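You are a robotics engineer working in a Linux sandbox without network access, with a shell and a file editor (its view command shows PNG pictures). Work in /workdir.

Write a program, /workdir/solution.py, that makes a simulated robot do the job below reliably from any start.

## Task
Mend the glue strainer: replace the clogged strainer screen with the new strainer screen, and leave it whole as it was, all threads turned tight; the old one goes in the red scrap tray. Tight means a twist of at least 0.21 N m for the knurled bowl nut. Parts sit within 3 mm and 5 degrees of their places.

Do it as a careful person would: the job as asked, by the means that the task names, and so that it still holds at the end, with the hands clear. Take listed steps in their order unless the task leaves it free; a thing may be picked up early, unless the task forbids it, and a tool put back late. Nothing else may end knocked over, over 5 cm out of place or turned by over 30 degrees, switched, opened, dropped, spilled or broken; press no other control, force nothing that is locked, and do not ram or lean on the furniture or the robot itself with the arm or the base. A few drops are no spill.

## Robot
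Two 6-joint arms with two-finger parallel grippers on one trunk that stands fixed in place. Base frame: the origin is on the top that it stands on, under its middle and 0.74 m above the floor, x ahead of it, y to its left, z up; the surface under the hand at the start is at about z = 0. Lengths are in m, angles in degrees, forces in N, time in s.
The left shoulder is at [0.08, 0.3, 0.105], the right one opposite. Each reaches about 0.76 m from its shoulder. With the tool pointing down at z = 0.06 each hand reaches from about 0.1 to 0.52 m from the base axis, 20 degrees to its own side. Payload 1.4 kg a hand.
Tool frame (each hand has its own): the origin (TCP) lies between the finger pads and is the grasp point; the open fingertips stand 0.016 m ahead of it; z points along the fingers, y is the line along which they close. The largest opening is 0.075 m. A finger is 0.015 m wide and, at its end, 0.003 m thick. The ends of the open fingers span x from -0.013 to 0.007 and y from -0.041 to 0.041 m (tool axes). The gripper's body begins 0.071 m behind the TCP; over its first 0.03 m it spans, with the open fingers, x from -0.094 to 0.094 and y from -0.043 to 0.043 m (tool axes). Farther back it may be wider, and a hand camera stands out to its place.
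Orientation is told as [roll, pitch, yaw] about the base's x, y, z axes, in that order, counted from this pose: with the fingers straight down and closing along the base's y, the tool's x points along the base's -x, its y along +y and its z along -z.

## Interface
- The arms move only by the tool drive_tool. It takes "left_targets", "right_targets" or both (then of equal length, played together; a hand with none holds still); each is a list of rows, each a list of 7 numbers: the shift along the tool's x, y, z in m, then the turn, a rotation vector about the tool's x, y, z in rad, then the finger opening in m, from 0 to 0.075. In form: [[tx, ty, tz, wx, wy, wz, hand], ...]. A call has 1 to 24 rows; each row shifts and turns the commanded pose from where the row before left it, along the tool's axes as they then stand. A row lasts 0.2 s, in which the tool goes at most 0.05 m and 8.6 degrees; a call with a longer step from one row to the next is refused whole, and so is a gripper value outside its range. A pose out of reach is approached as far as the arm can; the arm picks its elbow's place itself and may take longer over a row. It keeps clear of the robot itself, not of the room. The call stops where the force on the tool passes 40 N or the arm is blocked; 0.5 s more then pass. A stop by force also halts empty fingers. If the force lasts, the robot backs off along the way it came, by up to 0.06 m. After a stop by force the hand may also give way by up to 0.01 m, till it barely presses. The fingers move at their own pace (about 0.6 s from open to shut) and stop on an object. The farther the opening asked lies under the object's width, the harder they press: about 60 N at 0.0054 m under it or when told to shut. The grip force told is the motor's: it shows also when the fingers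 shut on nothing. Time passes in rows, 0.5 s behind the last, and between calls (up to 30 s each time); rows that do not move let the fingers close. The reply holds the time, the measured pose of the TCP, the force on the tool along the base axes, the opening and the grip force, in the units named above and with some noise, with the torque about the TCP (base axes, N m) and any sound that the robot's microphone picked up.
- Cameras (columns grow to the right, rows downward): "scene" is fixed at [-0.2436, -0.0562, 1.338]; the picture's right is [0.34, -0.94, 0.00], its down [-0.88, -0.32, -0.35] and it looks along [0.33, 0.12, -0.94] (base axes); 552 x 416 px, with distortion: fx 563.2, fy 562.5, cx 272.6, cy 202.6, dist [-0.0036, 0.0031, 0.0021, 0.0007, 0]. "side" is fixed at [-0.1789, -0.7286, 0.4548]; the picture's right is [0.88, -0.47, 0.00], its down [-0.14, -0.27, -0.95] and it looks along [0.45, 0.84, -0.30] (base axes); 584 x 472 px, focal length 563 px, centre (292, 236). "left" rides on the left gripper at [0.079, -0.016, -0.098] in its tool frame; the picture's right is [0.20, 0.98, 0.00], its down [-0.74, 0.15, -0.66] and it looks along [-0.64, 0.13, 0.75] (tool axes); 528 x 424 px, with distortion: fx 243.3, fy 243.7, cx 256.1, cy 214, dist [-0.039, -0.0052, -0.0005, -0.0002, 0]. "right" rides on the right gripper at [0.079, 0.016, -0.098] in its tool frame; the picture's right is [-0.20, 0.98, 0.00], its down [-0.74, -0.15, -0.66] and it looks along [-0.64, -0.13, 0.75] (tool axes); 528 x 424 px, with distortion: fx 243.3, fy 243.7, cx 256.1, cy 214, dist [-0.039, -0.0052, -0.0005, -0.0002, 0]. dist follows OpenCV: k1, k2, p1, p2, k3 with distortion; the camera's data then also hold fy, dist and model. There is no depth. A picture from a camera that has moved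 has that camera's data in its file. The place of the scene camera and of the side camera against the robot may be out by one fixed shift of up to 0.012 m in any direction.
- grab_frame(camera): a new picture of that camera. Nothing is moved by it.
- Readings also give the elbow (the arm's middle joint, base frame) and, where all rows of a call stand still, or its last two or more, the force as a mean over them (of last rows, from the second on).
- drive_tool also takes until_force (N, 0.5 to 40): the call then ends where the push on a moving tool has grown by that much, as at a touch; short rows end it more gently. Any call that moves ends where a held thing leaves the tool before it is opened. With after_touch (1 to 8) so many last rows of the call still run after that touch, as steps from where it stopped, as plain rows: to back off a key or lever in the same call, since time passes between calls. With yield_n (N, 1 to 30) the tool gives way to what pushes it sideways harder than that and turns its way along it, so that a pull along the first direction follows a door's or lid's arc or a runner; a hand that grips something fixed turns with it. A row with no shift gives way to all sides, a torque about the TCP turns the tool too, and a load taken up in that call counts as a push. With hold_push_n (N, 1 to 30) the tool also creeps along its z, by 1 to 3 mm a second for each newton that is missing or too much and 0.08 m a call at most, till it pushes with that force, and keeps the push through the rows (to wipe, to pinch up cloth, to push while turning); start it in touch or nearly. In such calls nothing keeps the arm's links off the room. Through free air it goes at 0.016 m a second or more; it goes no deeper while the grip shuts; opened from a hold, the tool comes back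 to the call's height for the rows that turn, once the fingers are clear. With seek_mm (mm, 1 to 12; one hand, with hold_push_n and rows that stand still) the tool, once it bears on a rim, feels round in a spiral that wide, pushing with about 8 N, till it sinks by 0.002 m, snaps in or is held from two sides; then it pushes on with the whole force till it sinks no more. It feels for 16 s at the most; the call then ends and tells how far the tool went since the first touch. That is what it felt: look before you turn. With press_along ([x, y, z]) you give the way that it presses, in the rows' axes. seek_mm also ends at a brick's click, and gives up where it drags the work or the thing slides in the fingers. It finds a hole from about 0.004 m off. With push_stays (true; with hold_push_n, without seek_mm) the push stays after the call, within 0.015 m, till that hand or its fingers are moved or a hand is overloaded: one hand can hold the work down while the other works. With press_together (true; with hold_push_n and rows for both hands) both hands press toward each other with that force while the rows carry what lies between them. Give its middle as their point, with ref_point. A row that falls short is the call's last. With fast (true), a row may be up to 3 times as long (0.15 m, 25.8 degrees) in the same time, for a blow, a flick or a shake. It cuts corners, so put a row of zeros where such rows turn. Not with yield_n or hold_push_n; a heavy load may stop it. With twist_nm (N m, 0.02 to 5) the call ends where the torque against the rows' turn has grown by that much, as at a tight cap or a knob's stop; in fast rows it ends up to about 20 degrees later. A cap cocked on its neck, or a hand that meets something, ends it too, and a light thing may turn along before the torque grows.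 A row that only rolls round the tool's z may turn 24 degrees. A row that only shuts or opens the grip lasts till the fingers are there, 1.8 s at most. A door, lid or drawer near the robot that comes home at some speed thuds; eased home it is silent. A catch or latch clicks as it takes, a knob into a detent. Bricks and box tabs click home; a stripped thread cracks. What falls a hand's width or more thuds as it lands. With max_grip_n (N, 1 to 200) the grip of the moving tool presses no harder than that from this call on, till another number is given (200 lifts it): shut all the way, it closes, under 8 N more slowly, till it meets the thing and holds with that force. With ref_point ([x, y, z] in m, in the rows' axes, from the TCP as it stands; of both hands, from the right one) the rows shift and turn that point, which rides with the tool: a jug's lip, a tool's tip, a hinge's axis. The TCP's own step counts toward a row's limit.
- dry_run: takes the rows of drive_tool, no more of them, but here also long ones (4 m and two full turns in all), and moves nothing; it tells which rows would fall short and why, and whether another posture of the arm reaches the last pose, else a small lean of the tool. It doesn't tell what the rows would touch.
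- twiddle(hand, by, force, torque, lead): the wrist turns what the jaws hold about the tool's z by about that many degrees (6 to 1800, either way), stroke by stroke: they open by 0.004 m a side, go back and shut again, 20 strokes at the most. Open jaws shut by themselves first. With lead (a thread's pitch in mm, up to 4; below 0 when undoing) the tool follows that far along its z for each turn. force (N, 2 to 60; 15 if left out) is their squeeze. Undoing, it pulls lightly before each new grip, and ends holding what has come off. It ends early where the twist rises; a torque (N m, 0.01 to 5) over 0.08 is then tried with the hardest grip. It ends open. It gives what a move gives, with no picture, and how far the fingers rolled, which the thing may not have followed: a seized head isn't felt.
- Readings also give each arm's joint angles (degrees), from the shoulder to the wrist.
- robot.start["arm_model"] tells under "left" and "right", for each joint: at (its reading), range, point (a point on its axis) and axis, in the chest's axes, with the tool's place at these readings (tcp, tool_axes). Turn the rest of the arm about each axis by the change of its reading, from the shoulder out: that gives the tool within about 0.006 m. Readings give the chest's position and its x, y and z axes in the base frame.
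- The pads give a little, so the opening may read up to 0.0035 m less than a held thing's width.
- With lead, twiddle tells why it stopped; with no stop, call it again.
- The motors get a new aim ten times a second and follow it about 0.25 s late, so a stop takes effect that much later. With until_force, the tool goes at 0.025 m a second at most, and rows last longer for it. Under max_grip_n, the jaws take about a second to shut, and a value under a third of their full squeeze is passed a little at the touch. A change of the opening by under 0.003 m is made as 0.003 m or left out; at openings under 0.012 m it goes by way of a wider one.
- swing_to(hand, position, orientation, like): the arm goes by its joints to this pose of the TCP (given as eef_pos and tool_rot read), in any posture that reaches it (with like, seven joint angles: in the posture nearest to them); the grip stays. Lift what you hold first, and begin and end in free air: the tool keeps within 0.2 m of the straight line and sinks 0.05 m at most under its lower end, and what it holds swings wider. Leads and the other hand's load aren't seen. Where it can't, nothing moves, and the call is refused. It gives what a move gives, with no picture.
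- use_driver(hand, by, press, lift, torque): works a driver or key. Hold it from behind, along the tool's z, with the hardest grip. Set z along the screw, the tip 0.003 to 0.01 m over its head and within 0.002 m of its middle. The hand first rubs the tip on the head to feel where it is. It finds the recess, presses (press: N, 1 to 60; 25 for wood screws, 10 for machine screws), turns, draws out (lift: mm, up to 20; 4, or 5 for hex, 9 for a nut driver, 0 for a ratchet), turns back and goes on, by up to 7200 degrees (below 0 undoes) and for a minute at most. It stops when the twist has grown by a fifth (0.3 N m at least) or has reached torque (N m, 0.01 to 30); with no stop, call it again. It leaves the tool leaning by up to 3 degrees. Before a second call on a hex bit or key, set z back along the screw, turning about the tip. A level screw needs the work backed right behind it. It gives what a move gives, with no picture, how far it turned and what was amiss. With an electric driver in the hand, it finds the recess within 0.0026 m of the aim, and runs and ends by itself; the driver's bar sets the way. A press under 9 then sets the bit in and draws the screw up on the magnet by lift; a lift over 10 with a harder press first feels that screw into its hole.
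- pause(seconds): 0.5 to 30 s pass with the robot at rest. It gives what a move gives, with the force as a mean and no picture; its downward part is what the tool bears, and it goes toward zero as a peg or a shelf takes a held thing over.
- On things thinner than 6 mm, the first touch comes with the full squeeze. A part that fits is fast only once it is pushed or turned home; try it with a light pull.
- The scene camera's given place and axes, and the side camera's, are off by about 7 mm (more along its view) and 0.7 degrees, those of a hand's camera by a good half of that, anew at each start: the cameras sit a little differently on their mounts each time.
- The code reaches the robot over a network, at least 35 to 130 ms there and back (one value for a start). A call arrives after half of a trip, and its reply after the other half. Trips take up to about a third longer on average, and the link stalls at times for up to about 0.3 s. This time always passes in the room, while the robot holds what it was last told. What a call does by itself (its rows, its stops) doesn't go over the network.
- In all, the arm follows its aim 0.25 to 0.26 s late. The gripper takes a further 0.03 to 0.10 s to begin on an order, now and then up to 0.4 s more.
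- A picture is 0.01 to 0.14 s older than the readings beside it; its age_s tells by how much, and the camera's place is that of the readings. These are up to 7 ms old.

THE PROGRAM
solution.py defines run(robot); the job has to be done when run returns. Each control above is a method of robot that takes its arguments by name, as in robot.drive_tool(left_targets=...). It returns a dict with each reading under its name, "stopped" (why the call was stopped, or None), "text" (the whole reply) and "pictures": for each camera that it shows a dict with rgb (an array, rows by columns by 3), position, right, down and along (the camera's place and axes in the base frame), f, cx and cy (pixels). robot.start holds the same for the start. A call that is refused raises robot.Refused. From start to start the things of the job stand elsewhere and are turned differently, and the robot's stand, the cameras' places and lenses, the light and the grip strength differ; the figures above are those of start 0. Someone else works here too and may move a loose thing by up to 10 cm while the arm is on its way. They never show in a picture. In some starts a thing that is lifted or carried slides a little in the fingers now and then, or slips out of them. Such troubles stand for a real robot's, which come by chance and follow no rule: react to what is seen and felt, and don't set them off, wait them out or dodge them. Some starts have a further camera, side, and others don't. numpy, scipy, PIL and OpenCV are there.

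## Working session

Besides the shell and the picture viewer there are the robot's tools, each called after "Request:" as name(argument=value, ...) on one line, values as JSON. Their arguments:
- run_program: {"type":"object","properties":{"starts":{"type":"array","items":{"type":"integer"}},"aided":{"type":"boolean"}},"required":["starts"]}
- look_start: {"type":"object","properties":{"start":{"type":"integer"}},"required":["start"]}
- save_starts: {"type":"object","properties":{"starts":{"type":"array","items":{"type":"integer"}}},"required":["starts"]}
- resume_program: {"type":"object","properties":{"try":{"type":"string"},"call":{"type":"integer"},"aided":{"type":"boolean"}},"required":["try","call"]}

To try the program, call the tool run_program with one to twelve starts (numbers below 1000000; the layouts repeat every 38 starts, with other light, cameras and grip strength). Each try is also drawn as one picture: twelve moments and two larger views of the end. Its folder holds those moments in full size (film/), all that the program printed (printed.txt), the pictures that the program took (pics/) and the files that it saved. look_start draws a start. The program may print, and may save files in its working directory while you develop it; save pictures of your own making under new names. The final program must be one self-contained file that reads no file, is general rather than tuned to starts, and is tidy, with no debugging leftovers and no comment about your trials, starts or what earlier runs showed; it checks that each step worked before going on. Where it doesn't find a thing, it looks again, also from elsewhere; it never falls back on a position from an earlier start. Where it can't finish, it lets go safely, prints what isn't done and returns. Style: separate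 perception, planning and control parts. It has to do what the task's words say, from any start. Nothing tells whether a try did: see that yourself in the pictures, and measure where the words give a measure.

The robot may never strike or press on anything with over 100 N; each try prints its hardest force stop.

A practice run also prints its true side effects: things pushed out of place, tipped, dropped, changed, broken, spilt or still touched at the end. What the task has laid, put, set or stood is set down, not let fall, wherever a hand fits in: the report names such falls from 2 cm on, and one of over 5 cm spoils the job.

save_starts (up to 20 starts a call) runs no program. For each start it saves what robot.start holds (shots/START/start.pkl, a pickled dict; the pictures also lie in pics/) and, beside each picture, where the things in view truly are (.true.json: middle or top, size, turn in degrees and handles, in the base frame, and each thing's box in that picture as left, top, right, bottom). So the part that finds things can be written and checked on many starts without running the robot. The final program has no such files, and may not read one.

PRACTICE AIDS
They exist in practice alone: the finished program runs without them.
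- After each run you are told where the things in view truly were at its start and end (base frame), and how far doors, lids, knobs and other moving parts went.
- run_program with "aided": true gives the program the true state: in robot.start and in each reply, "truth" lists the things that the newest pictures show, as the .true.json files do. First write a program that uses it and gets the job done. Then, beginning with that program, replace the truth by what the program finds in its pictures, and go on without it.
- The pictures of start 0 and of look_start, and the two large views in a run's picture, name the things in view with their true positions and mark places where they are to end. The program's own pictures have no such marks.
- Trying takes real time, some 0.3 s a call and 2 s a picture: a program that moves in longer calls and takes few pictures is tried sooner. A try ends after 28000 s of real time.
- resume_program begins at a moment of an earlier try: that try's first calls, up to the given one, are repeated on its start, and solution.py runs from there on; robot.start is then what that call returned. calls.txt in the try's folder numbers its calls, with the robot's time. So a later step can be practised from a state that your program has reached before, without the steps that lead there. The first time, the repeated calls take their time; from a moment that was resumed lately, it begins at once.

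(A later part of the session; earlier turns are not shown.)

```bash
cd /workdir && cat src/21_things.py src/22_model.py src/23_finding.py
```

```text
# ---- what the things look like

@dataclass
class Looks:
    """How to know a thing in a picture."""
    outline: object         # gives the Outline for an eye in the thing's frame
    spots: list             # (colour, points that have it, weight)
    middle: np.ndarray      # a point that has to be in sight


def ring(radius, height, count=8):
    return arc(radius, height, 0.0, np.pi, count, "any").points


def frame_of_points(half_x, half_y, height):
    """Points round a level rectangle."""
    return box_outline(UP, half_x, half_y, height, height, 5, "any").points


def part_outline(part, eye, count=36):
    """A part's silhouette, the near rim of its top and its hole."""
    middle, half = facing(eye, part.radius)
    pieces = [drum_outline(eye, part.radius, part.hub, part.height, count, part.tint),
              arc(part.radius, part.height, middle, half, count // 2, "any", 0.5 * (half > 0.3))]
    if part.name != "bowl":
        pieces.append(arc(part.hole, part.height, middle, np.pi, int(count * part.hole / part.radius) + 2,
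                          "any" if part.tint in ("red", "blue") else "dark"))
    return Outline.join(pieces)


def part_looks(part):
    rim, hole = ring((part.radius + part.hole) / 2, part.height), ring(part.hole / 2, part.height)
    if part.tint == "any":
        spots = [("dark", hole, 0.7), ("dark", rim, -0.7), ("coloured", np.vstack([rim, hole]), -1)]
    elif part.tint == "light":
        spots = [("light", np.vstack([rim, ring(part.radius / 2, part.height / 2)]), 0.7), ("coloured", rim, -1)]
    else:
        spots = [(part.tint, rim, 1), (part.tint, ring(part.radius * 1.8, part.height), -0.7)]
    return Looks(lambda eye: part_outline(part, eye), spots, part.height * UP)


def foot_outline(eye):
    """The strainer's blue plate, the block on it and the two brass fittings."""
    pieces = [box_outline(eye, 44 * MM, 58.3 * MM, 0, 8.4 * MM, 24, "blue"),
              box_outline(eye, 33.6 * MM, 35.9 * MM, 8.4 * MM, 39.9 * MM, 12, "not blue")]
    radius, end = 6.2 * MM, 69.2 * MM
    for side in (-1, 1):
        frame = pose(24.2 * MM * UP, turn([-side * np.pi / 2, 0, 0]))
        local = carry(inverse(frame), eye[..., None, :])[..., 0, :]
        rim = facing(local, radius)[0] + np.pi * (local[..., 2] > end)
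        pieces += [flanks(local, radius, 48 * MM, end, 6, "brass").moved(frame),
                   arc(radius, end, rim, 1.0, 4, "brass").moved(frame)]
    return pieces


def strainer_outline(eye, stack):
    """The strainer with the given parts on its stud."""
    plate, block, *fittings = foot_outline(eye)
    _, body, pipes, *above = STRAINER.body
    above += [part.body[0].moved(pose(part.seat * UP)) for part in stack]
    pieces = [plate.behind([body, pipes] + above, eye), block.behind([pipes] + above, eye)]
    pieces += [piece.behind([body] + above, eye) for piece in fittings]
    for x, y in ((1, 1), (1, -1), (-1, 1), (-1, -1)):
        at = np.array([x * 34.9, y * 49.9, 0]) * MM
        bolt = drum_outline(eye - at, 4.3 * MM, 8.4 * MM, 10 * MM, 6, "not blue").moved(pose(at))
        pieces.append(bolt.behind([body, pipes] + above, eye))
    names, far = [part.name for part in stack], facing(eye, STUD_RADIUS)[0] + np.pi
    if "nut" in names:
        nut = stack[-1]
        pieces.append(part_outline(nut, eye - nut.seat * UP).moved(pose(nut.seat * UP)))
    else:
        foot = max([0.056] + [part.seat + part.height + 0.003 for part in stack])
        if foot < 0.120:
            pieces.append(flanks(eye, 3.6 * MM, foot, 0.124, int((0.124 - foot) / 0.004), "any"))
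        pieces += [flanks(eye, 3.85 * MM, max(foot, 0.130), 0.143, 6, "any"),
                   arc(2.6 * MM, STUD_TOP, far, 1.0, 6, "any")]
    if "bowl" not in names:
        pieces.append(arc(28.5 * MM, 47.4 * MM, far, 1.3, 16, "dark", 0.5).behind(above[1:], eye))
    return Outline.join(pieces)


def strainer_looks():
    """The whole strainer from afar."""
    def outline(eye):
        return Outline.join(foot_outline(eye)[:1] + [drum_outline(eye, 16 * MM, 0.138, 0.151, 18, "brass")])

    fittings = np.array([(0, y, 0.028) for y in (-0.064, -0.052, 0.052, 0.064)])
    return Looks(outline, [("blue", frame_of_points(0.040, 0.053, 0.008), 1.5),
                           ("blue", frame_of_points(0.056, 0.070, 0), -1), ("brass", fittings, 0.5),
                           ("brass", ring(0.010, 0.151), 0.5), ("coloured", ring(0.022, 0.060), -0.3)],
                 0.04 * UP)


def tray_looks():
    half_x, half_y = TRAY_HALF
    inside = np.vstack([frame_of_points(half_x - 0.005, half_y - 0.005, TRAY_HEIGHT),
                        frame_of_points(half_x / 2, half_y / 2, TRAY_HEIGHT / 2)])
    return Looks(lambda eye: box_outline(eye, half_x, half_y, 0, TRAY_HEIGHT, 12, "red"),
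                 [("red", inside, 1), ("red", frame_of_points(half_x + 0.018, half_y + 0.018, 0.015), -1)],
                 TRAY_HEIGHT * UP)


def leaflet_looks():
    """The board's edges and the coloured drawings on it."""
    def on_board(*places):
        spread = [(0, y + dy, z + dz) for y, z in places for dy, dz in ((-8, 0), (8, 0), (0, -5), (0, 5))]
        return carry(LEAFLET_BOARD, np.array(spread) * MM)

    corners = np.array([(0, y * LEAFLET_HALF_WIDTH, z * LEAFLET_LENGTH) for y, z in ((1, 0), (-1, 0), (-1, 1), (1, 1))])
    edges = Outline.join([segment(a, b, unit(corners.mean(0) - (a + b) / 2), 20, "light")
                          for a, b in zip(corners, np.roll(corners, 1, 0))]).moved(LEAFLET_BOARD)
    blue = on_board((-53, 214), (-88, 263), (-128, 90), (-189, 90), (-128, 49), (-189, 49), (-60, 28), (140, 158))
    blank = on_board(*[(y, z) for y in (190, 85, -10, -115) for z in (60, 225)], (-100, 290), (-170, 290))
    spots = [("blue", blue, 1), ("red", on_board((150, 78), (116, 127)), 0.5),
             ("brass", on_board((49, 78), (13, 128)), 0.5), ("coloured", blank, -0.3)]
    return Looks(lambda eye: edges, spots, LEAFLET_BOARD[:3, 2] * LEAFLET_LENGTH / 3)


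def looks_of(thing):
    if isinstance(thing, Part):
        return part_looks(thing)
    return {STRAINER: strainer_looks, TRAY: tray_looks, LEAFLET: leaflet_looks}[thing]()


def robot_feet_outline(eye, chains):
    """The plates on which the arms stand, and the foot of the mast."""
    plates = [box_outline(eye - [*chain.base, 0], 0.035, 0.100, 0, 0.002, 24, "dark").moved(pose((*chain.base, 0)))
              for chain in chains]
    return Outline.join(plates + [drum_outline(eye, 0.05, 0, 0.045, 30, "any")])


# The outlines of the right hand's fingers as its camera sees them, each from the outer edge of
# its root over the tip to the inner edge, in mm from the finger's face. The left hand mirrors them.
FINGER_EDGES = {-1: [(5.0, -23.8, -63.7), (7.7, -20.9, -49.9), (7.5, -6.1, -14.0), (7.3, -1.7, 13.0),
                     (4.8, -0.5, 15.8), (-6.3, 0.0, 14.5), (-53.8, -2.9, -36.3)],
                1: [(6.0, 24.4, -61.7), (6.2, 24.4, -53.8), (6.9, 6.5, -12.7), (7.5, 1.5, 12.9),
                    (4.7, -0.1, 16.1), (-8.3, -0.7, 12.7), (-61.3, 2.8, -46.5)]}


def finger_corners(side, opening):
    mirror = [1, -1 if side == "left" else 1, 1]
    return [(np.array(edge) * MM + [0, sign * opening / 2, 0]) * mirror for sign, edge in FINGER_EDGES.items()]


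def fingers_outline(side, opening):
    pieces = []
    for corners in finger_corners(side, opening):
        middle = corners[[1, 2, 5, 6]].mean(0)
        pieces += [segment(a, b, unit(middle - (a + b) / 2), count, "dark")
                   for a, b, count in zip(corners, corners[1:], (3, 12, 8, 2, 3, 14))]
    return Outline.join(pieces)


# ---- where an arm truly is

class ArmModel:
    """How an arm truly stands, and where its camera sits, given what its motors read.

    The unknowns are fitted to pictures of the arm's own fingers and of the strainer: the joints'
    offsets and their sag under load, nudges of the camera's mount and of the arm's foot, and the
    strainer's turn.
    """
    OFFSET, SAG, MOUNT, FOOT, YAW = slice(0, 6), slice(6, 12), slice(12, 18), slice(18, 24), 24
    SPREAD = np.r_[[2 * DEG] * 6, [0.001, 0.04, 0.05, 0.07, 0.15, 0.001], [4 * MM] * 3, [0.4 * DEG] * 3,
                   [5 * MM, 5 * MM, 3 * MM, 0.4 * DEG, 0.7 * DEG, 0.1 * DEG], 3 * DEG]
    UNEXPLAINED = np.array([0.4 * MM] * 3 + [0.15 * DEG] * 3)

    def __init__(self, start, side):
        self.side, self.chain = side, Chain(start, side)
        self.mount = inverse(self.chain.tool) @ View(start["pictures"][side]).given
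        self.values, self.covariance = 0 * self.SPREAD, np.diag(self.SPREAD ** 2)
        self.anchor = np.eye(4)     # the strainer as first found
        self.sightings = []
        self.body = self.chain      # the chain where it truly stands

    def strainer(self, values):
        return self.anchor @ level_pose(0.0, 0.0, values[..., self.YAW])

    def foot(self, values):
        foot = pose((*self.chain.base, 0))
        return nudge(foot, values[..., self.FOOT]) @ inverse(foot)

    def error(self, q, values):
        return values[..., self.OFFSET] + values[..., self.SAG] * self.chain.levers(q)

    def true_joints(self, read):
        return read + self.error(read, self.values)

    def read_joints(self, q):
        return q - self.error(q - self.error(q, self.values), self.values)

    def true_mount(self, values=None):
        return nudge(self.mount, (self.values if values is None else values)[..., self.MOUNT])

    def camera(self, read):
        return self.body.forward(self.true_joints(read)) @ self.true_mount()

    def predict(self, read, values):
        """The camera's pose from the strainer at these readings, or from the tool if there are none."""
        if read is None:
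            return self.true_mount(values)
        tool = self.foot(values) @ self.chain.forward(read + self.error(read, values))
        return inverse(self.strainer(values)) @ tool @ self.true_mount(values)

    def shift(self, read, frame, believed, values):
        """The nudge from a fitted frame to where the unknowns put the thing, for a camera at `believed`."""
        return step_between(frame, believed @ inverse(self.predict(read, values)))

    def trials(self):
        return self.values + 1e-6 * np.eye(len(self.values) + 1, len(self.values), -1)

    def doubt(self, read, frame, believed):
        """The covariance of the pose in which the strainer, or the tool, will show."""
        shifts = self.shift(read, frame, believed, self.trials())
        rates = (shifts[1:] - shifts[0]).T / 1e-6
        return rates @ self.covariance @ rates.T + np.diag(2 * self.UNEXPLAINED) ** 2

    def note(self, read, fit, believed):
        """Learn from a fit of the strainer, or of the fingers if `read` is None."""
        loose = fit.rates * self.UNEXPLAINED * (0.3 if read is None else 1)
        soften = np.linalg.inv(np.linalg.cholesky(np.eye(6) + loose @ loose.T))
        self.sightings.append((read, fit.frame, believed, soften @ fit.rates, soften @ fit.misses))
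        for _ in range(2):
            trials = self.trials()
            rows = [trials / self.SPREAD]
            for *sighting, rates, misses in self.sightings:
                off = self.shift(*sighting, trials) @ rates.T - misses
                rows.append(off / np.sqrt(1 + off[0] @ off[0] / 25))
            off = np.hstack(rows)
            rates = (off[1:] - off[0]).T / 1e-6
            self.covariance = np.linalg.inv(rates.T @ rates)
            self.values = self.values - self.covariance @ rates.T @ off[0]
        self.correct()

    def correct(self, motion=np.eye(4)):
        """Let the arm stand where the unknowns say, moved by what a picture has shown to be left."""
        self.body = self.chain.moved(motion @ self.foot(self.values))


def learn_fingers(model, view, opening):
    """Fit the camera's mount to where a picture shows the fingers."""
    outline, start = fingers_outline(model.side, opening), np.eye(4)
    view.frame = model.true_mount()
    if not model.sightings:
        shifts = pose(np.mgrid[-15:16:1.5, -15:16:1.5, -15:16:1.5].reshape(3, -1).T * MM)
        start = shifts[likeness(view, outline.moved(shifts), 1.5).argmax()]
    fit = fit_outline(view, lambda _: outline, start, model.doubt(None, start, view.frame), (4, 3, 2))
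    if fit.matched > 0.55:
        model.note(None, fit, view.frame)


def search_strainer(view, expected, stack):
    """Fit the strainer where the camera may be centimetres and degrees off: first its foot, then its lean."""
    outline = strainer_outline(carry(inverse(expected), view.eye()[None])[0], stack)
    low, high = (outline.part((outline.weight[:, 0] > 0) & ((outline.points[:, 2] > 0.06) == up))
                 for up in (False, True))
    steps = np.mgrid[-33:34:3, -33:34:3, -24:25:8, 0:1, 0:1, -8:9:4].reshape(6, -1).T * np.repeat([MM, DEG], 3)
    leans = np.mgrid[0:1, 0:1, 0:1, -9:9.1:0.75, -9:9.1:0.75, 0:1].reshape(6, -1).T * DEG
    feet, fits = nudge(expected, steps), []
    merit = np.concatenate([likeness(view, low.moved(some), 1.5) for some in np.array_split(feet, 8)])
    for foot in feet[np.argsort(-merit)[:6]]:
        frames = nudge(foot, leans)
        start = frames[likeness(view, high.moved(frames), 1.5).argmax()]
        fits.append(fit_outline(view, lambda eye: strainer_outline(eye, stack), start,
                                [0.01, 0.01, 0.015, 0.04, 0.04, 0.06], (5, 4, 3, 2)))
    return max(fits, key=lambda fit: fit.matched * fit.in_sight)


def learn_strainer(model, view, read, stack):
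    """Improve the model from a hand's picture of the strainer. Returns whether the picture showed it."""
    model.correct()
    view.frame, expected = model.camera(read), model.strainer(model.values)
    doubt = model.doubt(read, expected, view.frame)
    fit = fit_outline(view, lambda eye: strainer_outline(eye, stack), expected, doubt, (6, 4, 3, 2))
    if np.trace(doubt[:3, :3]) > (3 * MM) ** 2:
        fit = max(fit, search_strainer(view, expected, stack), key=lambda fit: fit.matched * fit.in_sight)
    LOG('strainer', fit=fit, expected=expected)
    if fit.matched < 0.58 or fit.in_sight < 0.4:
        return False
    model.note(read, fit, view.frame)
    seen_from = model.strainer(model.values) @ inverse(fit.frame) @ view.frame
    model.correct(seen_from @ inverse(model.camera(read)))
    view.frame = seen_from
    return True


# ---- finding things

@dataclass
class Sighting:
    frame: np.ndarray
    colour: float       # how well the colours agree, up to about 1
    in_sight: float     # share of the outline that could be seen
    matched: float      # share of that which lies on an edge

    def merit(self):
        return self.colour + self.matched * np.sqrt(self.in_sight)


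def grid(x_range, y_range, pitch, yaws=(0.0,)):
    """Upright poses on the top."""
    axes = np.arange(*x_range, pitch), np.arange(*y_range, pitch), yaws
    return level_pose(*(values.ravel() for values in np.meshgrid(*axes)))


def grid_round(frame, reach, pitch, yaws=(0.0,)):
    x, y, z = place_of(frame)
    reach = (np.ceil(reach / pitch) * pitch) * np.array([-1, 1.001])
    return raised(grid(x + reach, y + reach, pitch, yaw_of(frame) + np.asarray(yaws)), z)


def colour_match(view, looks, frames):
    return sum(weight * view.at(view.map(colour), view.pixels(carry(frames, points))).mean(-1)
               for colour, points, weight in looks.spots)


def merits(view, looks, frames):
    eyes = carry(inverse(frames), view.eye()[None])[:, 0]
    return colour_match(view, looks, frames) + likeness(view, looks.outline(eyes).moved(frames), 1.5)


def best_frames(view, looks, frames, count):
    """The poses, some way apart, at which a thing best fits the picture."""
    if len(frames) > 20000:
        colours = [colour_match(view, looks, some) for some in np.array_split(frames, len(frames) // 5000)]
        frames = frames[np.argsort(-np.concatenate(colours))[:6000]]
    merit = np.concatenate([merits(view, looks, some) for some in np.array_split(frames, len(frames) // 2000 + 1)])
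    best = []
    while len(best) < count and np.isfinite(merit.max()):
        best.append(frames[merit.argmax()])
        merit[np.linalg.norm(place_of(frames) - place_of(best[-1]), axis=1) < 5 * MM] = -np.inf
    return best


ON_THE_TOP = np.array([5 * MM, 5 * MM, 0.5 * MM, 0.3 * DEG, 0.3 * DEG, 3 * DEG])


def sight(view, thing, frames, hiders=(), spread=ON_THE_TOP, count=3):
    """The best Sighting of a thing at about one of the poses."""
    looks = looks_of(thing)
    middles = carry(frames, looks.middle[None])[:, 0]
    frames = frames[view.shows(middles) & ~blocked(view.eye(), middles, hiders)]
    sightings = [Sighting(None, 0, 0, 0)]
    for frame in best_frames(view, looks, frames, count) if len(frames) else []:
        fit = fit_outline(view, looks.outline, frame, spread, (3, 2, 2), hiders)
        sightings.append(Sighting(fit.frame, colour_match(view, looks, fit.frame), fit.in_sight, fit.matched))
    best = max(sightings, key=Sighting.merit)
    LOG('sight', thing=thing.name, n=len(frames), best=best)
    return best


def sight_in_hand(view, part, expected, grip_point):
    """The Sighting of a held part, which may have slid and tipped between the fingers. All in the tool frame."""
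    steps = np.mgrid[-4:4.1:2, 0:1, -4:21:2, 0:1, -20:21:5, 0:1].reshape(6, -1).T * np.repeat([MM, DEG], 3)
    about_grip = pose(grip_point)
    lever = np.eye(6)
    lever[:3, 3:] = np.cross(np.eye(3), place_of(expected) - grip_point).T
    spread = lever @ np.diag(np.square([1.5 * MM, 0.4 * MM, 1.2 * MM, 0.7 * DEG, 1.5 * DEG, 0.1 * DEG])) @ lever.T
    unmoved = sight(view, part, expected[None], spread=spread)
    slid = sight(view, part, nudge(about_grip, steps) @ inverse(about_grip) @ expected, spread=4 * spread)
    return slid if slid.merit() > unmoved.merit() + 0.12 else unmoved


def camera_error(view, chains, hiders):
    """The motion that puts a fixed camera right, from where it shows the robot's own feet."""
    eye = pose(view.eye())
    outline = robot_feet_outline(view.eye(), chains).behind(hiders, view.eye()).moved(inverse(eye))
    turns = np.mgrid[-3:3:0.1, -3:3:0.1, 0:1].reshape(3, -1).T * DEG @ view.frame[:3, :3].T
    frames = eye @ pose(axes=turn(turns))
    merit = likeness(view, outline.moved(frames), 1.5) - 0.02 * (np.linalg.norm(turns, axis=1) / DEG) ** 2
    fit = fit_outline(view, lambda _: outline, frames[merit.argmax()], [8 * MM] * 3 + [0.5 * DEG] * 3, (4, 3, 2))
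    return eye @ inverse(fit.frame) if fit.matched > 0.5 and fit.in_sight > 0.2 else np.eye(4)


class Scene:
    """Where the things of the job are, as far as is known."""
    # where to search for a thing: range of x, range of y, step, turns
    SEARCH = {LEAFLET: ((0.16, 0.52), (-0.4, 0.4), 0.008, np.arange(-39, 40, 3) * DEG),
              STRAINER: ((0.04, 0.36), (-0.3, 0.3), 0.005, np.arange(-18, 19, 6) * DEG),
              TRAY: ((-0.02, 0.44), (-0.52, 0.52), 0.008, np.arange(0, 180, 10) * DEG)}
    PART_SEARCH = (-0.05, 0.5), (-0.52, 0.52), 0.004, [0.0]
    SHOVE = 0.115       # how far someone else may have moved a thing

    def __init__(self):
        self.stack, self.new_screen = strainer_parts()      # the stack is what sits on the stud
        self.frames = {}                                    # of all else that stands somewhere

    def frame(self, thing):
        return raised(self.frames[STRAINER], thing.seat) if thing in self.stack else self.frames[thing]

    def solids(self, without=()):
        things = list(self.frames) + (self.stack if STRAINER in self.frames else [])
        return MAST + [solid.moved(self.frame(thing)) for thing in things if thing not in without
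                       for solid in thing.body]

    def free(self, thing, frames, robot):
        """Those of the poses at which nothing else stands."""
        if thing is LEAFLET:
            return frames
        gaps = [solid.distance(place_of(frames) + 5 * MM * UP) for solid in self.solids([thing]) + robot]
        return frames[np.min(gaps, 0) > (0.6 * thing.radius if isinstance(thing, Part) else 0.03)]

    def hiders(self, thing, robot):
        return self.solids([thing]) + robot if isinstance(thing, Part) else []

    def believe(self, thing, sighting, merit):
        if sighting.merit() >= merit:
            self.frames[thing] = level_pose(*place_of(sighting.frame)[:2], yaw_of(sighting.frame))
        return sighting.merit() >= merit

    def search(self, view, thing, robot):
        """Look for a thing all over the top."""
        frames = self.free(thing, grid(*self.SEARCH.get(thing, self.PART_SEARCH)), robot)
        sighting = sight(view, thing, frames, self.hiders(thing, robot), count=5)
        return self.believe(thing, sighting, 1.1 if isinstance(thing, Part) else 0.7)

    def track(self, view, thing, robot):
        """Look for a thing where it was, and else where someone may have put it. Returns whether it shows."""
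        was, hiders = self.frames[thing], self.hiders(thing, robot)
        yaws = [0.0] if isinstance(thing, Part) else np.arange(-4, 5, 4) * DEG
        near = sight(view, thing, grid_round(was, 8 * MM, 2 * MM, yaws), hiders, count=2)
        if near.merit() >= 1.1:
            return self.believe(thing, near, 1.1)
        *_, pitch, yaws = self.SEARCH.get(thing, self.PART_SEARCH)
        frames = self.free(thing, grid_round(was, self.SHOVE, pitch, yaws), robot)
        far = sight(view, thing, frames, hiders)
        return self.believe(thing, far, max(1.2, near.merit() + 0.3)) or self.believe(thing, near, 0.8)
```

```bash
cd /workdir && cat src/30_planning.py src/40_control.py
```

```text
# ======================================================================================
# Planning
# ======================================================================================

GRIP_POINT = np.array([0, 0, 0.011])    # the place in the tool frame that goes on a part's axis
JOINT_MARGIN = 2.5 * DEG
FLOOR, MARGIN = 0.06, 0.03      # on its way, a hand keeps the margin to things and to a floor over the top
PITCHES = np.arange(0, 36, 5) * DEG
HEADINGS = np.arange(-130, 131, 10) * DEG       # from the way in which the arm reaches out


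def tool_axes(heading, pitch):
    """Fingers down, leaning by `pitch` toward `heading` and closing level across it."""
    heading, pitch = np.broadcast_arrays(heading, pitch)
    return turn(heading[..., None] * UP) @ turn(pitch[..., None] * [0, -1, 0]) @ FINGERS_DOWN


def grip_of(part, pitch):
    """The pose of a part in the tool frame when it is gripped with this lean."""
    lowest = (FINGER_TIP - GRIP_POINT[2]) * np.cos(pitch) + 7 * MM * np.abs(np.sin(pitch))
    axes = tool_axes(0.0, pitch)
    return inverse(pose(np.multiply.outer(part.reach + lowest, UP) - axes @ GRIP_POINT, axes))


def tool_for(place, heading, in_hand):
    """Tool poses that hold a part upright with its underside at `place`."""
    return level_pose(place[..., 0], place[..., 1], heading, place[..., 2]) @ inverse(in_hand)


class Space:
    """Where one arm is free to be, with a given opening and load, among given solids."""

    def __init__(self, model, solids, opening, load=np.empty((0, 4))):
        self.model, self.chain, self.solids = model, model.body, solids
        self.hand = np.vstack([hand_spheres(model.side, opening), load])
        self.radii = np.r_[self.hand[:, 3], 0.045, 0.042, 0.045, 0.045, 0.045, 0.055]

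    def solve(self, tools, seed=None):
        """Joint angles for true tool poses; NaN where a joint would be near its end."""
        q = self.chain.solve(tools, seed)
        read = self.model.read_joints(np.nan_to_num(q))
        inside = (read > self.chain.low + JOINT_MARGIN) & (read < self.chain.high - JOINT_MARGIN)
        q[~inside.all(-1)] = np.nan
        return q

    def gaps(self, q):
        """Clearance of postures (n, 6) to the arm itself, the floor and each solid: (n, 2 + solids)."""
        tool, points, _ = self.chain.skeleton(q)
        elbow, wrist = points[:, 2], points[:, 3]
        arm = [points[:, 4], wrist] + [elbow + (wrist - elbow) * u + 0.025 * UP for u in (0.75, 0.5, 0.25)]
        centres = np.concatenate([carry(tool, self.hand[:, :3]), np.stack(arm + [elbow], 1)], 1)
        hand, own = centres[:, :len(self.hand)], []
        for start, end, radius in [(points[:, 0] * [1, 1, 0], points[:, 0], 0.048),
                                   (points[:, 0], points[:, 1], 0.048), (points[:, 1], elbow, 0.038)]:
            span, offsets = (end - start)[:, None], hand - start[:, None]
            along = np.clip((offsets * span).sum(-1) / (span ** 2).sum(-1), 0, 1)
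            own.append(np.linalg.norm(offsets - along[..., None] * span, axis=-1) - radius - self.hand[:, 3])
        columns = [np.min(own, (0, 2)), (centres[..., 2] - self.radii).min(1) - FLOOR]
        columns += [(solid.distance(centres) - self.radii).min(1) for solid in self.solids]
        return np.stack(columns, 1)

    def clearance(self, tools, with_floor=False):
        """The least clearance along each run of tool poses (..., m, 4, 4); -1 if out of reach."""
        q = self.solve(tools).reshape((-1,) + tools.shape[-3:-2] + (6,))
        reachable = np.isfinite(q).all((1, 2))
        result = np.full(len(q), -1.0)
        if reachable.any():
            gaps = self.gaps(q[reachable].reshape(-1, 6))
            gaps = gaps if with_floor else np.delete(gaps, 1, axis=1)
            result[reachable] = gaps.reshape(reachable.sum(), -1).min(1)
        return result.reshape(tools.shape[:-3])

    def is_free(self, start, end, margin):
        """Whether the straight way between two postures keeps the margin, or what its ends keep."""
        u = np.linspace(0, 1, int(np.abs(end - start).max() / (2 * DEG)) + 3)[:, None]
        gaps = self.gaps(start + (end - start) * u)
        first, last = np.minimum(gaps[0], margin), np.minimum(gaps[-1], margin)
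        needed = np.minimum(first + (margin - first) * u, last + (margin - last) * (1 - u))
        return bool((gaps >= needed - 1.5 * MM).all())

    def stations(self, start, end, margin, count, random):
        """Free postures above and between two postures, to travel by."""
        u = random.choice([0.0, 1.0, 0.25, 0.5, 0.75], (count, 1), p=[0.3, 0.3, 0.1, 0.2, 0.1])
        steps = random.normal(size=(count, 6)) * [0.08, 0.08, 0.08, 0.1, 0.1, 0.6]
        steps[:, 2] = np.abs(steps[:, 2])
        steps *= random.uniform(0.2, 1.2, (count, 1))
        q = start + (end - start) * u
        tools = nudge(self.chain.forward(q), steps)
        outward = np.cross(unit(place_of(tools) - [*self.chain.base, 0]), UP)
        tools = nudge(tools, np.c_[np.zeros((count, 3)), outward * steps[:, 2:3] * 3])
        q = self.solve(tools, q)
        q = q[np.isfinite(q).all(1)]
        return q[self.gaps(q).min(1) >= margin] if len(q) else q

    def search(self, nodes, margin, neighbours):
        """The shortest free way from nodes[0] to nodes[1] over the others, or None."""
        lengths = np.linalg.norm((nodes[:, None] - nodes) * [1.2, 1, 1, 0.7, 0.7, 0.4], axis=-1)
        near = lengths.argsort(1).argsort(1) <= neighbours
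        lengths = np.where(near | near.T, lengths + 0.05, 0)
        checked = set()
        for _ in range(400):
            cost, before = dijkstra(lengths, indices=1, return_predecessors=True)
            if np.isinf(cost[0]):
                return None
            path = [0]
            while path[-1] != 1:
                path.append(before[path[-1]])
            for a, b in set(zip(path, path[1:])) - checked:
                if self.is_free(nodes[a], nodes[b], margin):
                    checked.add((a, b))
                else:
                    lengths[a, b] = lengths[b, a] = 0
            if checked.issuperset(zip(path, path[1:])):
                return nodes[path]
        return None

    def route(self, start, end, margin):
        """Postures that lead from start to end with the margin kept, or None."""
        if self.is_free(start, end, margin):
            return np.array([start, end])
        random = np.random.default_rng(0)
        for count, neighbours in ((200, 20), (800, 12), (1500, 30)):
            stations = self.stations(start, end, margin, count, random)
            path = self.search(np.vstack([start, end, stations]), margin, neighbours)
            if path is not None:
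                return self.search(np.vstack([start, end, path[1:-1]]), margin, len(path))
        return None


def opening_for(part):
    return min(2 * part.radius + 0.020, FULL_OPENING)


def hover_height(part, on_stud):
    """The height of a held part's underside before it goes down, or after it has come up."""
    return STUD_TOP + 12 * MM if on_stud else FLOOR + MARGIN


def upright_runs(places, headings, in_hand, top):
    """Tool poses (..., 3) that take a held part from places straight up to the height `top`."""
    rises = np.multiply.outer(top - places[..., 2], [0, 0.5, 1])
    return tool_for(places[..., None, :] + rises[..., None] * UP, headings[..., None], in_hand)


def best_headings(space, places, in_hand, top, headings=HEADINGS):
    """For each place (n, 3), the heading with most room to work there, and that room."""
    angles = space.chain.bearing(places)[:, None] + headings
    room = space.clearance(upright_runs(places[:, None], angles, in_hand, top))
    best = (np.minimum(room, MARGIN) - 0.004 * headings ** 2).argmax(1)
    return angles[np.arange(len(places)), best], room[np.arange(len(places)), best]


def parking_places(space, part, in_hand, stud):
    """Where a held part can wait: (place, heading), well clear of all else and not far away."""
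    places = place_of(grid((0.10, 0.44), (-0.44, 0.44), 0.015))
    away = np.linalg.norm(places[:, :2] - space.chain.base, axis=1)
    gaps = np.min([solid.distance(places + height * UP) for solid in space.solids for height in (0.01, 0.06)], 0)
    merit = np.minimum(gaps - part.radius, 0.07) - 0.08 * np.linalg.norm(places - stud, axis=1)
    merit[(away < 0.19) | (away > 0.40) | (gaps < part.radius + 0.015)] = -np.inf
    order = np.argsort(-merit)[:np.isfinite(merit).sum()][:240]
    if not len(order):
        return None
    headings, room = best_headings(space, places[order], in_hand, hover_height(part, False), HEADINGS[4:-4:3])
    best = (merit[order] + 3 * np.minimum(room, MARGIN)).argmax()
    return (places[order[best]], headings[best]) if room[best] > 10 * MM else None


def stroke_headings(space, stud, nut, in_hand, middle):
    """The range of headings round `middle` in which the hand can turn the nut."""
    angles = middle + np.arange(-36, 37) * 5 * DEG
    runs = upright_runs(stud + nut.seat * UP, angles, in_hand, nut.seat + THREAD_PITCH * THREAD_TURNS + 4 * MM)
    free = space.clearance(runs) > 15 * MM
    low, high = (int(np.argmin(np.r_[side, False])) for side in (free[35::-1], free[37:]))
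    while low + high > 36:
        low, high = (low - 1, high) if low > high else (low, high - 1)
    return angles[36 - low], angles[36 + high]


def viewpoints(space, points, margin, hiders=(), count=1500):
    """Postures in which the hand's camera sees the points clear of the fingers."""
    random = np.random.default_rng(0)
    places = np.c_[points[0, :2] + random.normal(0, 0.07, (count, 2)), random.uniform(0.11, 0.27, count)]
    headings = space.chain.bearing(places) + random.uniform(-100, 100, count) * DEG
    tools = pose(places, tool_axes(headings, random.uniform(0, 35, count) * DEG))
    cameras = tools @ space.model.true_mount()
    local = carry(inverse(cameras), points)
    right, down = local[..., 0] / local[..., 2], local[..., 1] / local[..., 2]
    framed = ((local[..., 2] > 0) & (np.abs(right) < 0.6) & (down > -0.7) & (down < -0.15)).all(1)
    chosen = [i for i in np.flatnonzero(framed) if not blocked(place_of(cameras[i]), points, hiders).any()]
    q = space.solve(tools[chosen]) if chosen else np.empty((0, 6))
    q = q[np.isfinite(q).all(1)]
    return q[space.gaps(q).min(1) > margin] if len(q) else q


def resting_posture(space):
    """A posture high up and out to the arm's own side."""
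    bearings = np.arange(30, 91, 10) * DEG * np.sign(space.chain.base[1])
    places = np.c_[space.chain.base + 0.24 * np.c_[np.cos(bearings), np.sin(bearings)], 0 * bearings + 0.18]
    tools = pose(places, tool_axes(bearings, 20 * DEG))
    room = np.minimum(space.clearance(tools[:, None]), 0.09)
    return space.solve(tools[(room - 0.01 * np.abs(np.abs(bearings) - 60 * DEG)).argmax()])


# ======================================================================================
# Control
# ======================================================================================

ROWS_PER_CALL = 24


class Arm:
    """Moves one arm. Poses given and returned are true ones, as far as its model knows."""

    def __init__(self, robot, side):
        self.robot, self.side, self.model = robot, side, ArmModel(robot.start, side)
        self.chain = self.model.chain
        self.take_reading(robot.start)
        self.aim = self.chain.forward(self.read)    # the commanded pose, as the motors see it
        self.lead = np.zeros(6)                     # the nudge by which the command has to lead here
        self.jaws = FULL_OPENING                    # the commanded opening
        self.load, self.in_hand = None, None        # the held part and its pose in the tool frame

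    def value(self, name):
        return np.array(self.reading[f"{self.side}_{name}"])

    def opening(self):
        return float(self.value("opening"))

    def take_reading(self, reading):
        self.reading, self.read = reading, np.array(reading[f"{self.side}_joint angles"])[Chain.JOINTS] * DEG
        axes = Rotation.from_euler("xyz", self.value("tool_rot"), degrees=True).as_matrix()
        self.take_pose(pose(self.value("eef_pos"), axes @ FINGERS_DOWN))

    def wake(self, reading):
        """Take over an arm that was left to itself, and has sunk a little."""
        self.take_reading(reading)
        self.aim = self.chain.forward(self.read)

    def take_pose(self, read_pose):
        q = self.chain.solve(read_pose, self.read)
        self.read = q if np.isfinite(q).all() else self.read

    def joints(self):
        return self.model.true_joints(self.read)

    def tool(self):
        return self.model.body.forward(self.joints())

    def load_frame(self):
        return self.tool() @ self.in_hand

    def holds(self, part):
        return abs(self.opening() - 2 * part.radius) < 4.5 * MM

    def aims_for(self, tools):
        """What the motors have to read for the tool to be truly at these poses."""
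        q = self.model.body.solve(tools, self.joints())
        if not np.isfinite(q).all():
            raise Trouble("a pose is out of reach")
        return self.chain.forward(self.model.read_joints(q))

    def rows_to(self, aims):
        """Rows that lead through the aims, and where they end once they are rounded."""
        rows, here = [], self.aim
        for aim in aims:
            change = inverse(here) @ aim
            step = np.round(np.r_[place_of(change), turn_vector(change[:3, :3])], 4)
            rows.append([*step.tolist(), self.jaws])
            here = here @ pose(step[:3], turn(step[3:]))
        return rows, here

    def send(self, aims, **options):
        """Send the motors through the aims. Returns why they did not go all the way, or None."""
        for first in range(0, len(aims), ROWS_PER_CALL):
            rows, end = self.rows_to(aims[first:first + ROWS_PER_CALL])
            self.take_reading(self.robot.drive_tool(**{f"{self.side}_targets": rows}, **options))
            hindrance = self.reading["stopped"] or next((key for key in self.reading if "out of reach" in key), None)
            self.aim = end
            if hindrance:
                self.aim, self.lead = self.chain.forward(self.read), np.zeros(6)
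                return hindrance
        return None

    def drive(self, aims, **options):
        hindrance = self.send(aims, **options)
        if hindrance:
            raise Trouble(f"the {self.side} arm was held up: {hindrance}")

    def follow(self, postures):
        """Travel through free air along a route of joint angles."""
        fine = np.vstack([np.linspace(a, b, 60) for a, b in zip(postures, postures[1:])])
        aims = self.chain.forward(self.model.read_joints(fine))
        steps = step_between(aims[:-1], aims[1:])
        rows = np.max([np.linalg.norm(steps[:, :3], axis=1) / 0.025,
                       np.linalg.norm(steps[:, 3:], axis=1) / (6 * DEG),
                       np.abs(np.diff(fine, axis=0)).max(1) / (7 * DEG)], 0)
        clock = np.r_[0, np.cumsum(rows)]
        ticks = np.r_[np.linspace(0, clock[-1], int(clock[-1]) + 2)[1:], clock[-1]]
        q = np.stack([np.interp(ticks, clock, angles) for angles in fine.T], 1)
        self.lead = np.zeros(6)
        self.drive(self.chain.forward(self.model.read_joints(q)))

    def slide(self, tool, pace=0.012):
        """Go straight to a pose, by at most `pace` a row."""
        step = step_between(self.aim, nudge(self.aims_for(tool), self.lead))
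        count = int(max(np.linalg.norm(step[:3]) / pace, np.linalg.norm(step[3:]) / (6 * DEG))) + 1
        self.drive(nudge(self.aim, np.outer(np.r_[1:count + 1, count] / count, step)))

    def close_in(self, tool, pace=0.006):
        """Slide to a pose, making up for how far the soft joints now lag."""
        self.lead = step_between(self.chain.forward(self.read), self.aim)
        self.slide(tool, pace)

    def sweep(self, tools, **options):
        """Go through poses, one a row. Returns why the arm stopped early, or None."""
        return self.send(nudge(self.aims_for(tools), self.lead), **options)

    def settle(self, tool, within=0.8 * MM, tries=3):
        for _ in range(tries):
            miss = step_between(self.tool(), tool)
            if np.linalg.norm(miss[:3]) < within and np.linalg.norm(miss[3:]) < 0.6 * DEG:
                return
            self.close_in(tool)

    def set_jaws(self, opening, force=None):
        self.jaws = round(float(min(opening, FULL_OPENING)), 4)
        self.drive([self.aim], **({"max_grip_n": force} if force else {}))


class Cameras:
    """Takes pictures and says truly from where."""

    def __init__(self, robot, arms):
        self.robot, self.arms, self.errors = robot, arms, {}
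        self.fixed_names = [name for name in ("scene", "side") if name in robot.start["pictures"]]

    def fixed(self, name, picture=None):
        view = View(picture or self.robot.grab_frame(camera=name)["pictures"][name])
        if name not in self.errors:
            hiders = MAST[1:] + [solid for arm in self.arms for solid in arm_capsules(arm.chain, arm.read)]
            self.errors[name] = camera_error(view, [arm.chain for arm in self.arms], hiders)
        view.frame = self.errors[name] @ view.given
        return view

    def bare(self, arm):
        view = View(self.robot.grab_frame(camera=arm.side)["pictures"][arm.side])
        arm.take_pose(view.given @ inverse(arm.model.mount))
        return view

    def hand(self, arm):
        """A hand's picture, without the fingers."""
        view = self.bare(arm)
        view.frame = arm.model.true_mount()
        for corners in finger_corners(arm.side, arm.opening()):
            view.leave_out(corners[[2, 3, 4, 5, 6]])
            view.leave_out(corners[[0, 1, 2, 6]])
        view.frame = arm.model.camera(arm.read)
        return view
```

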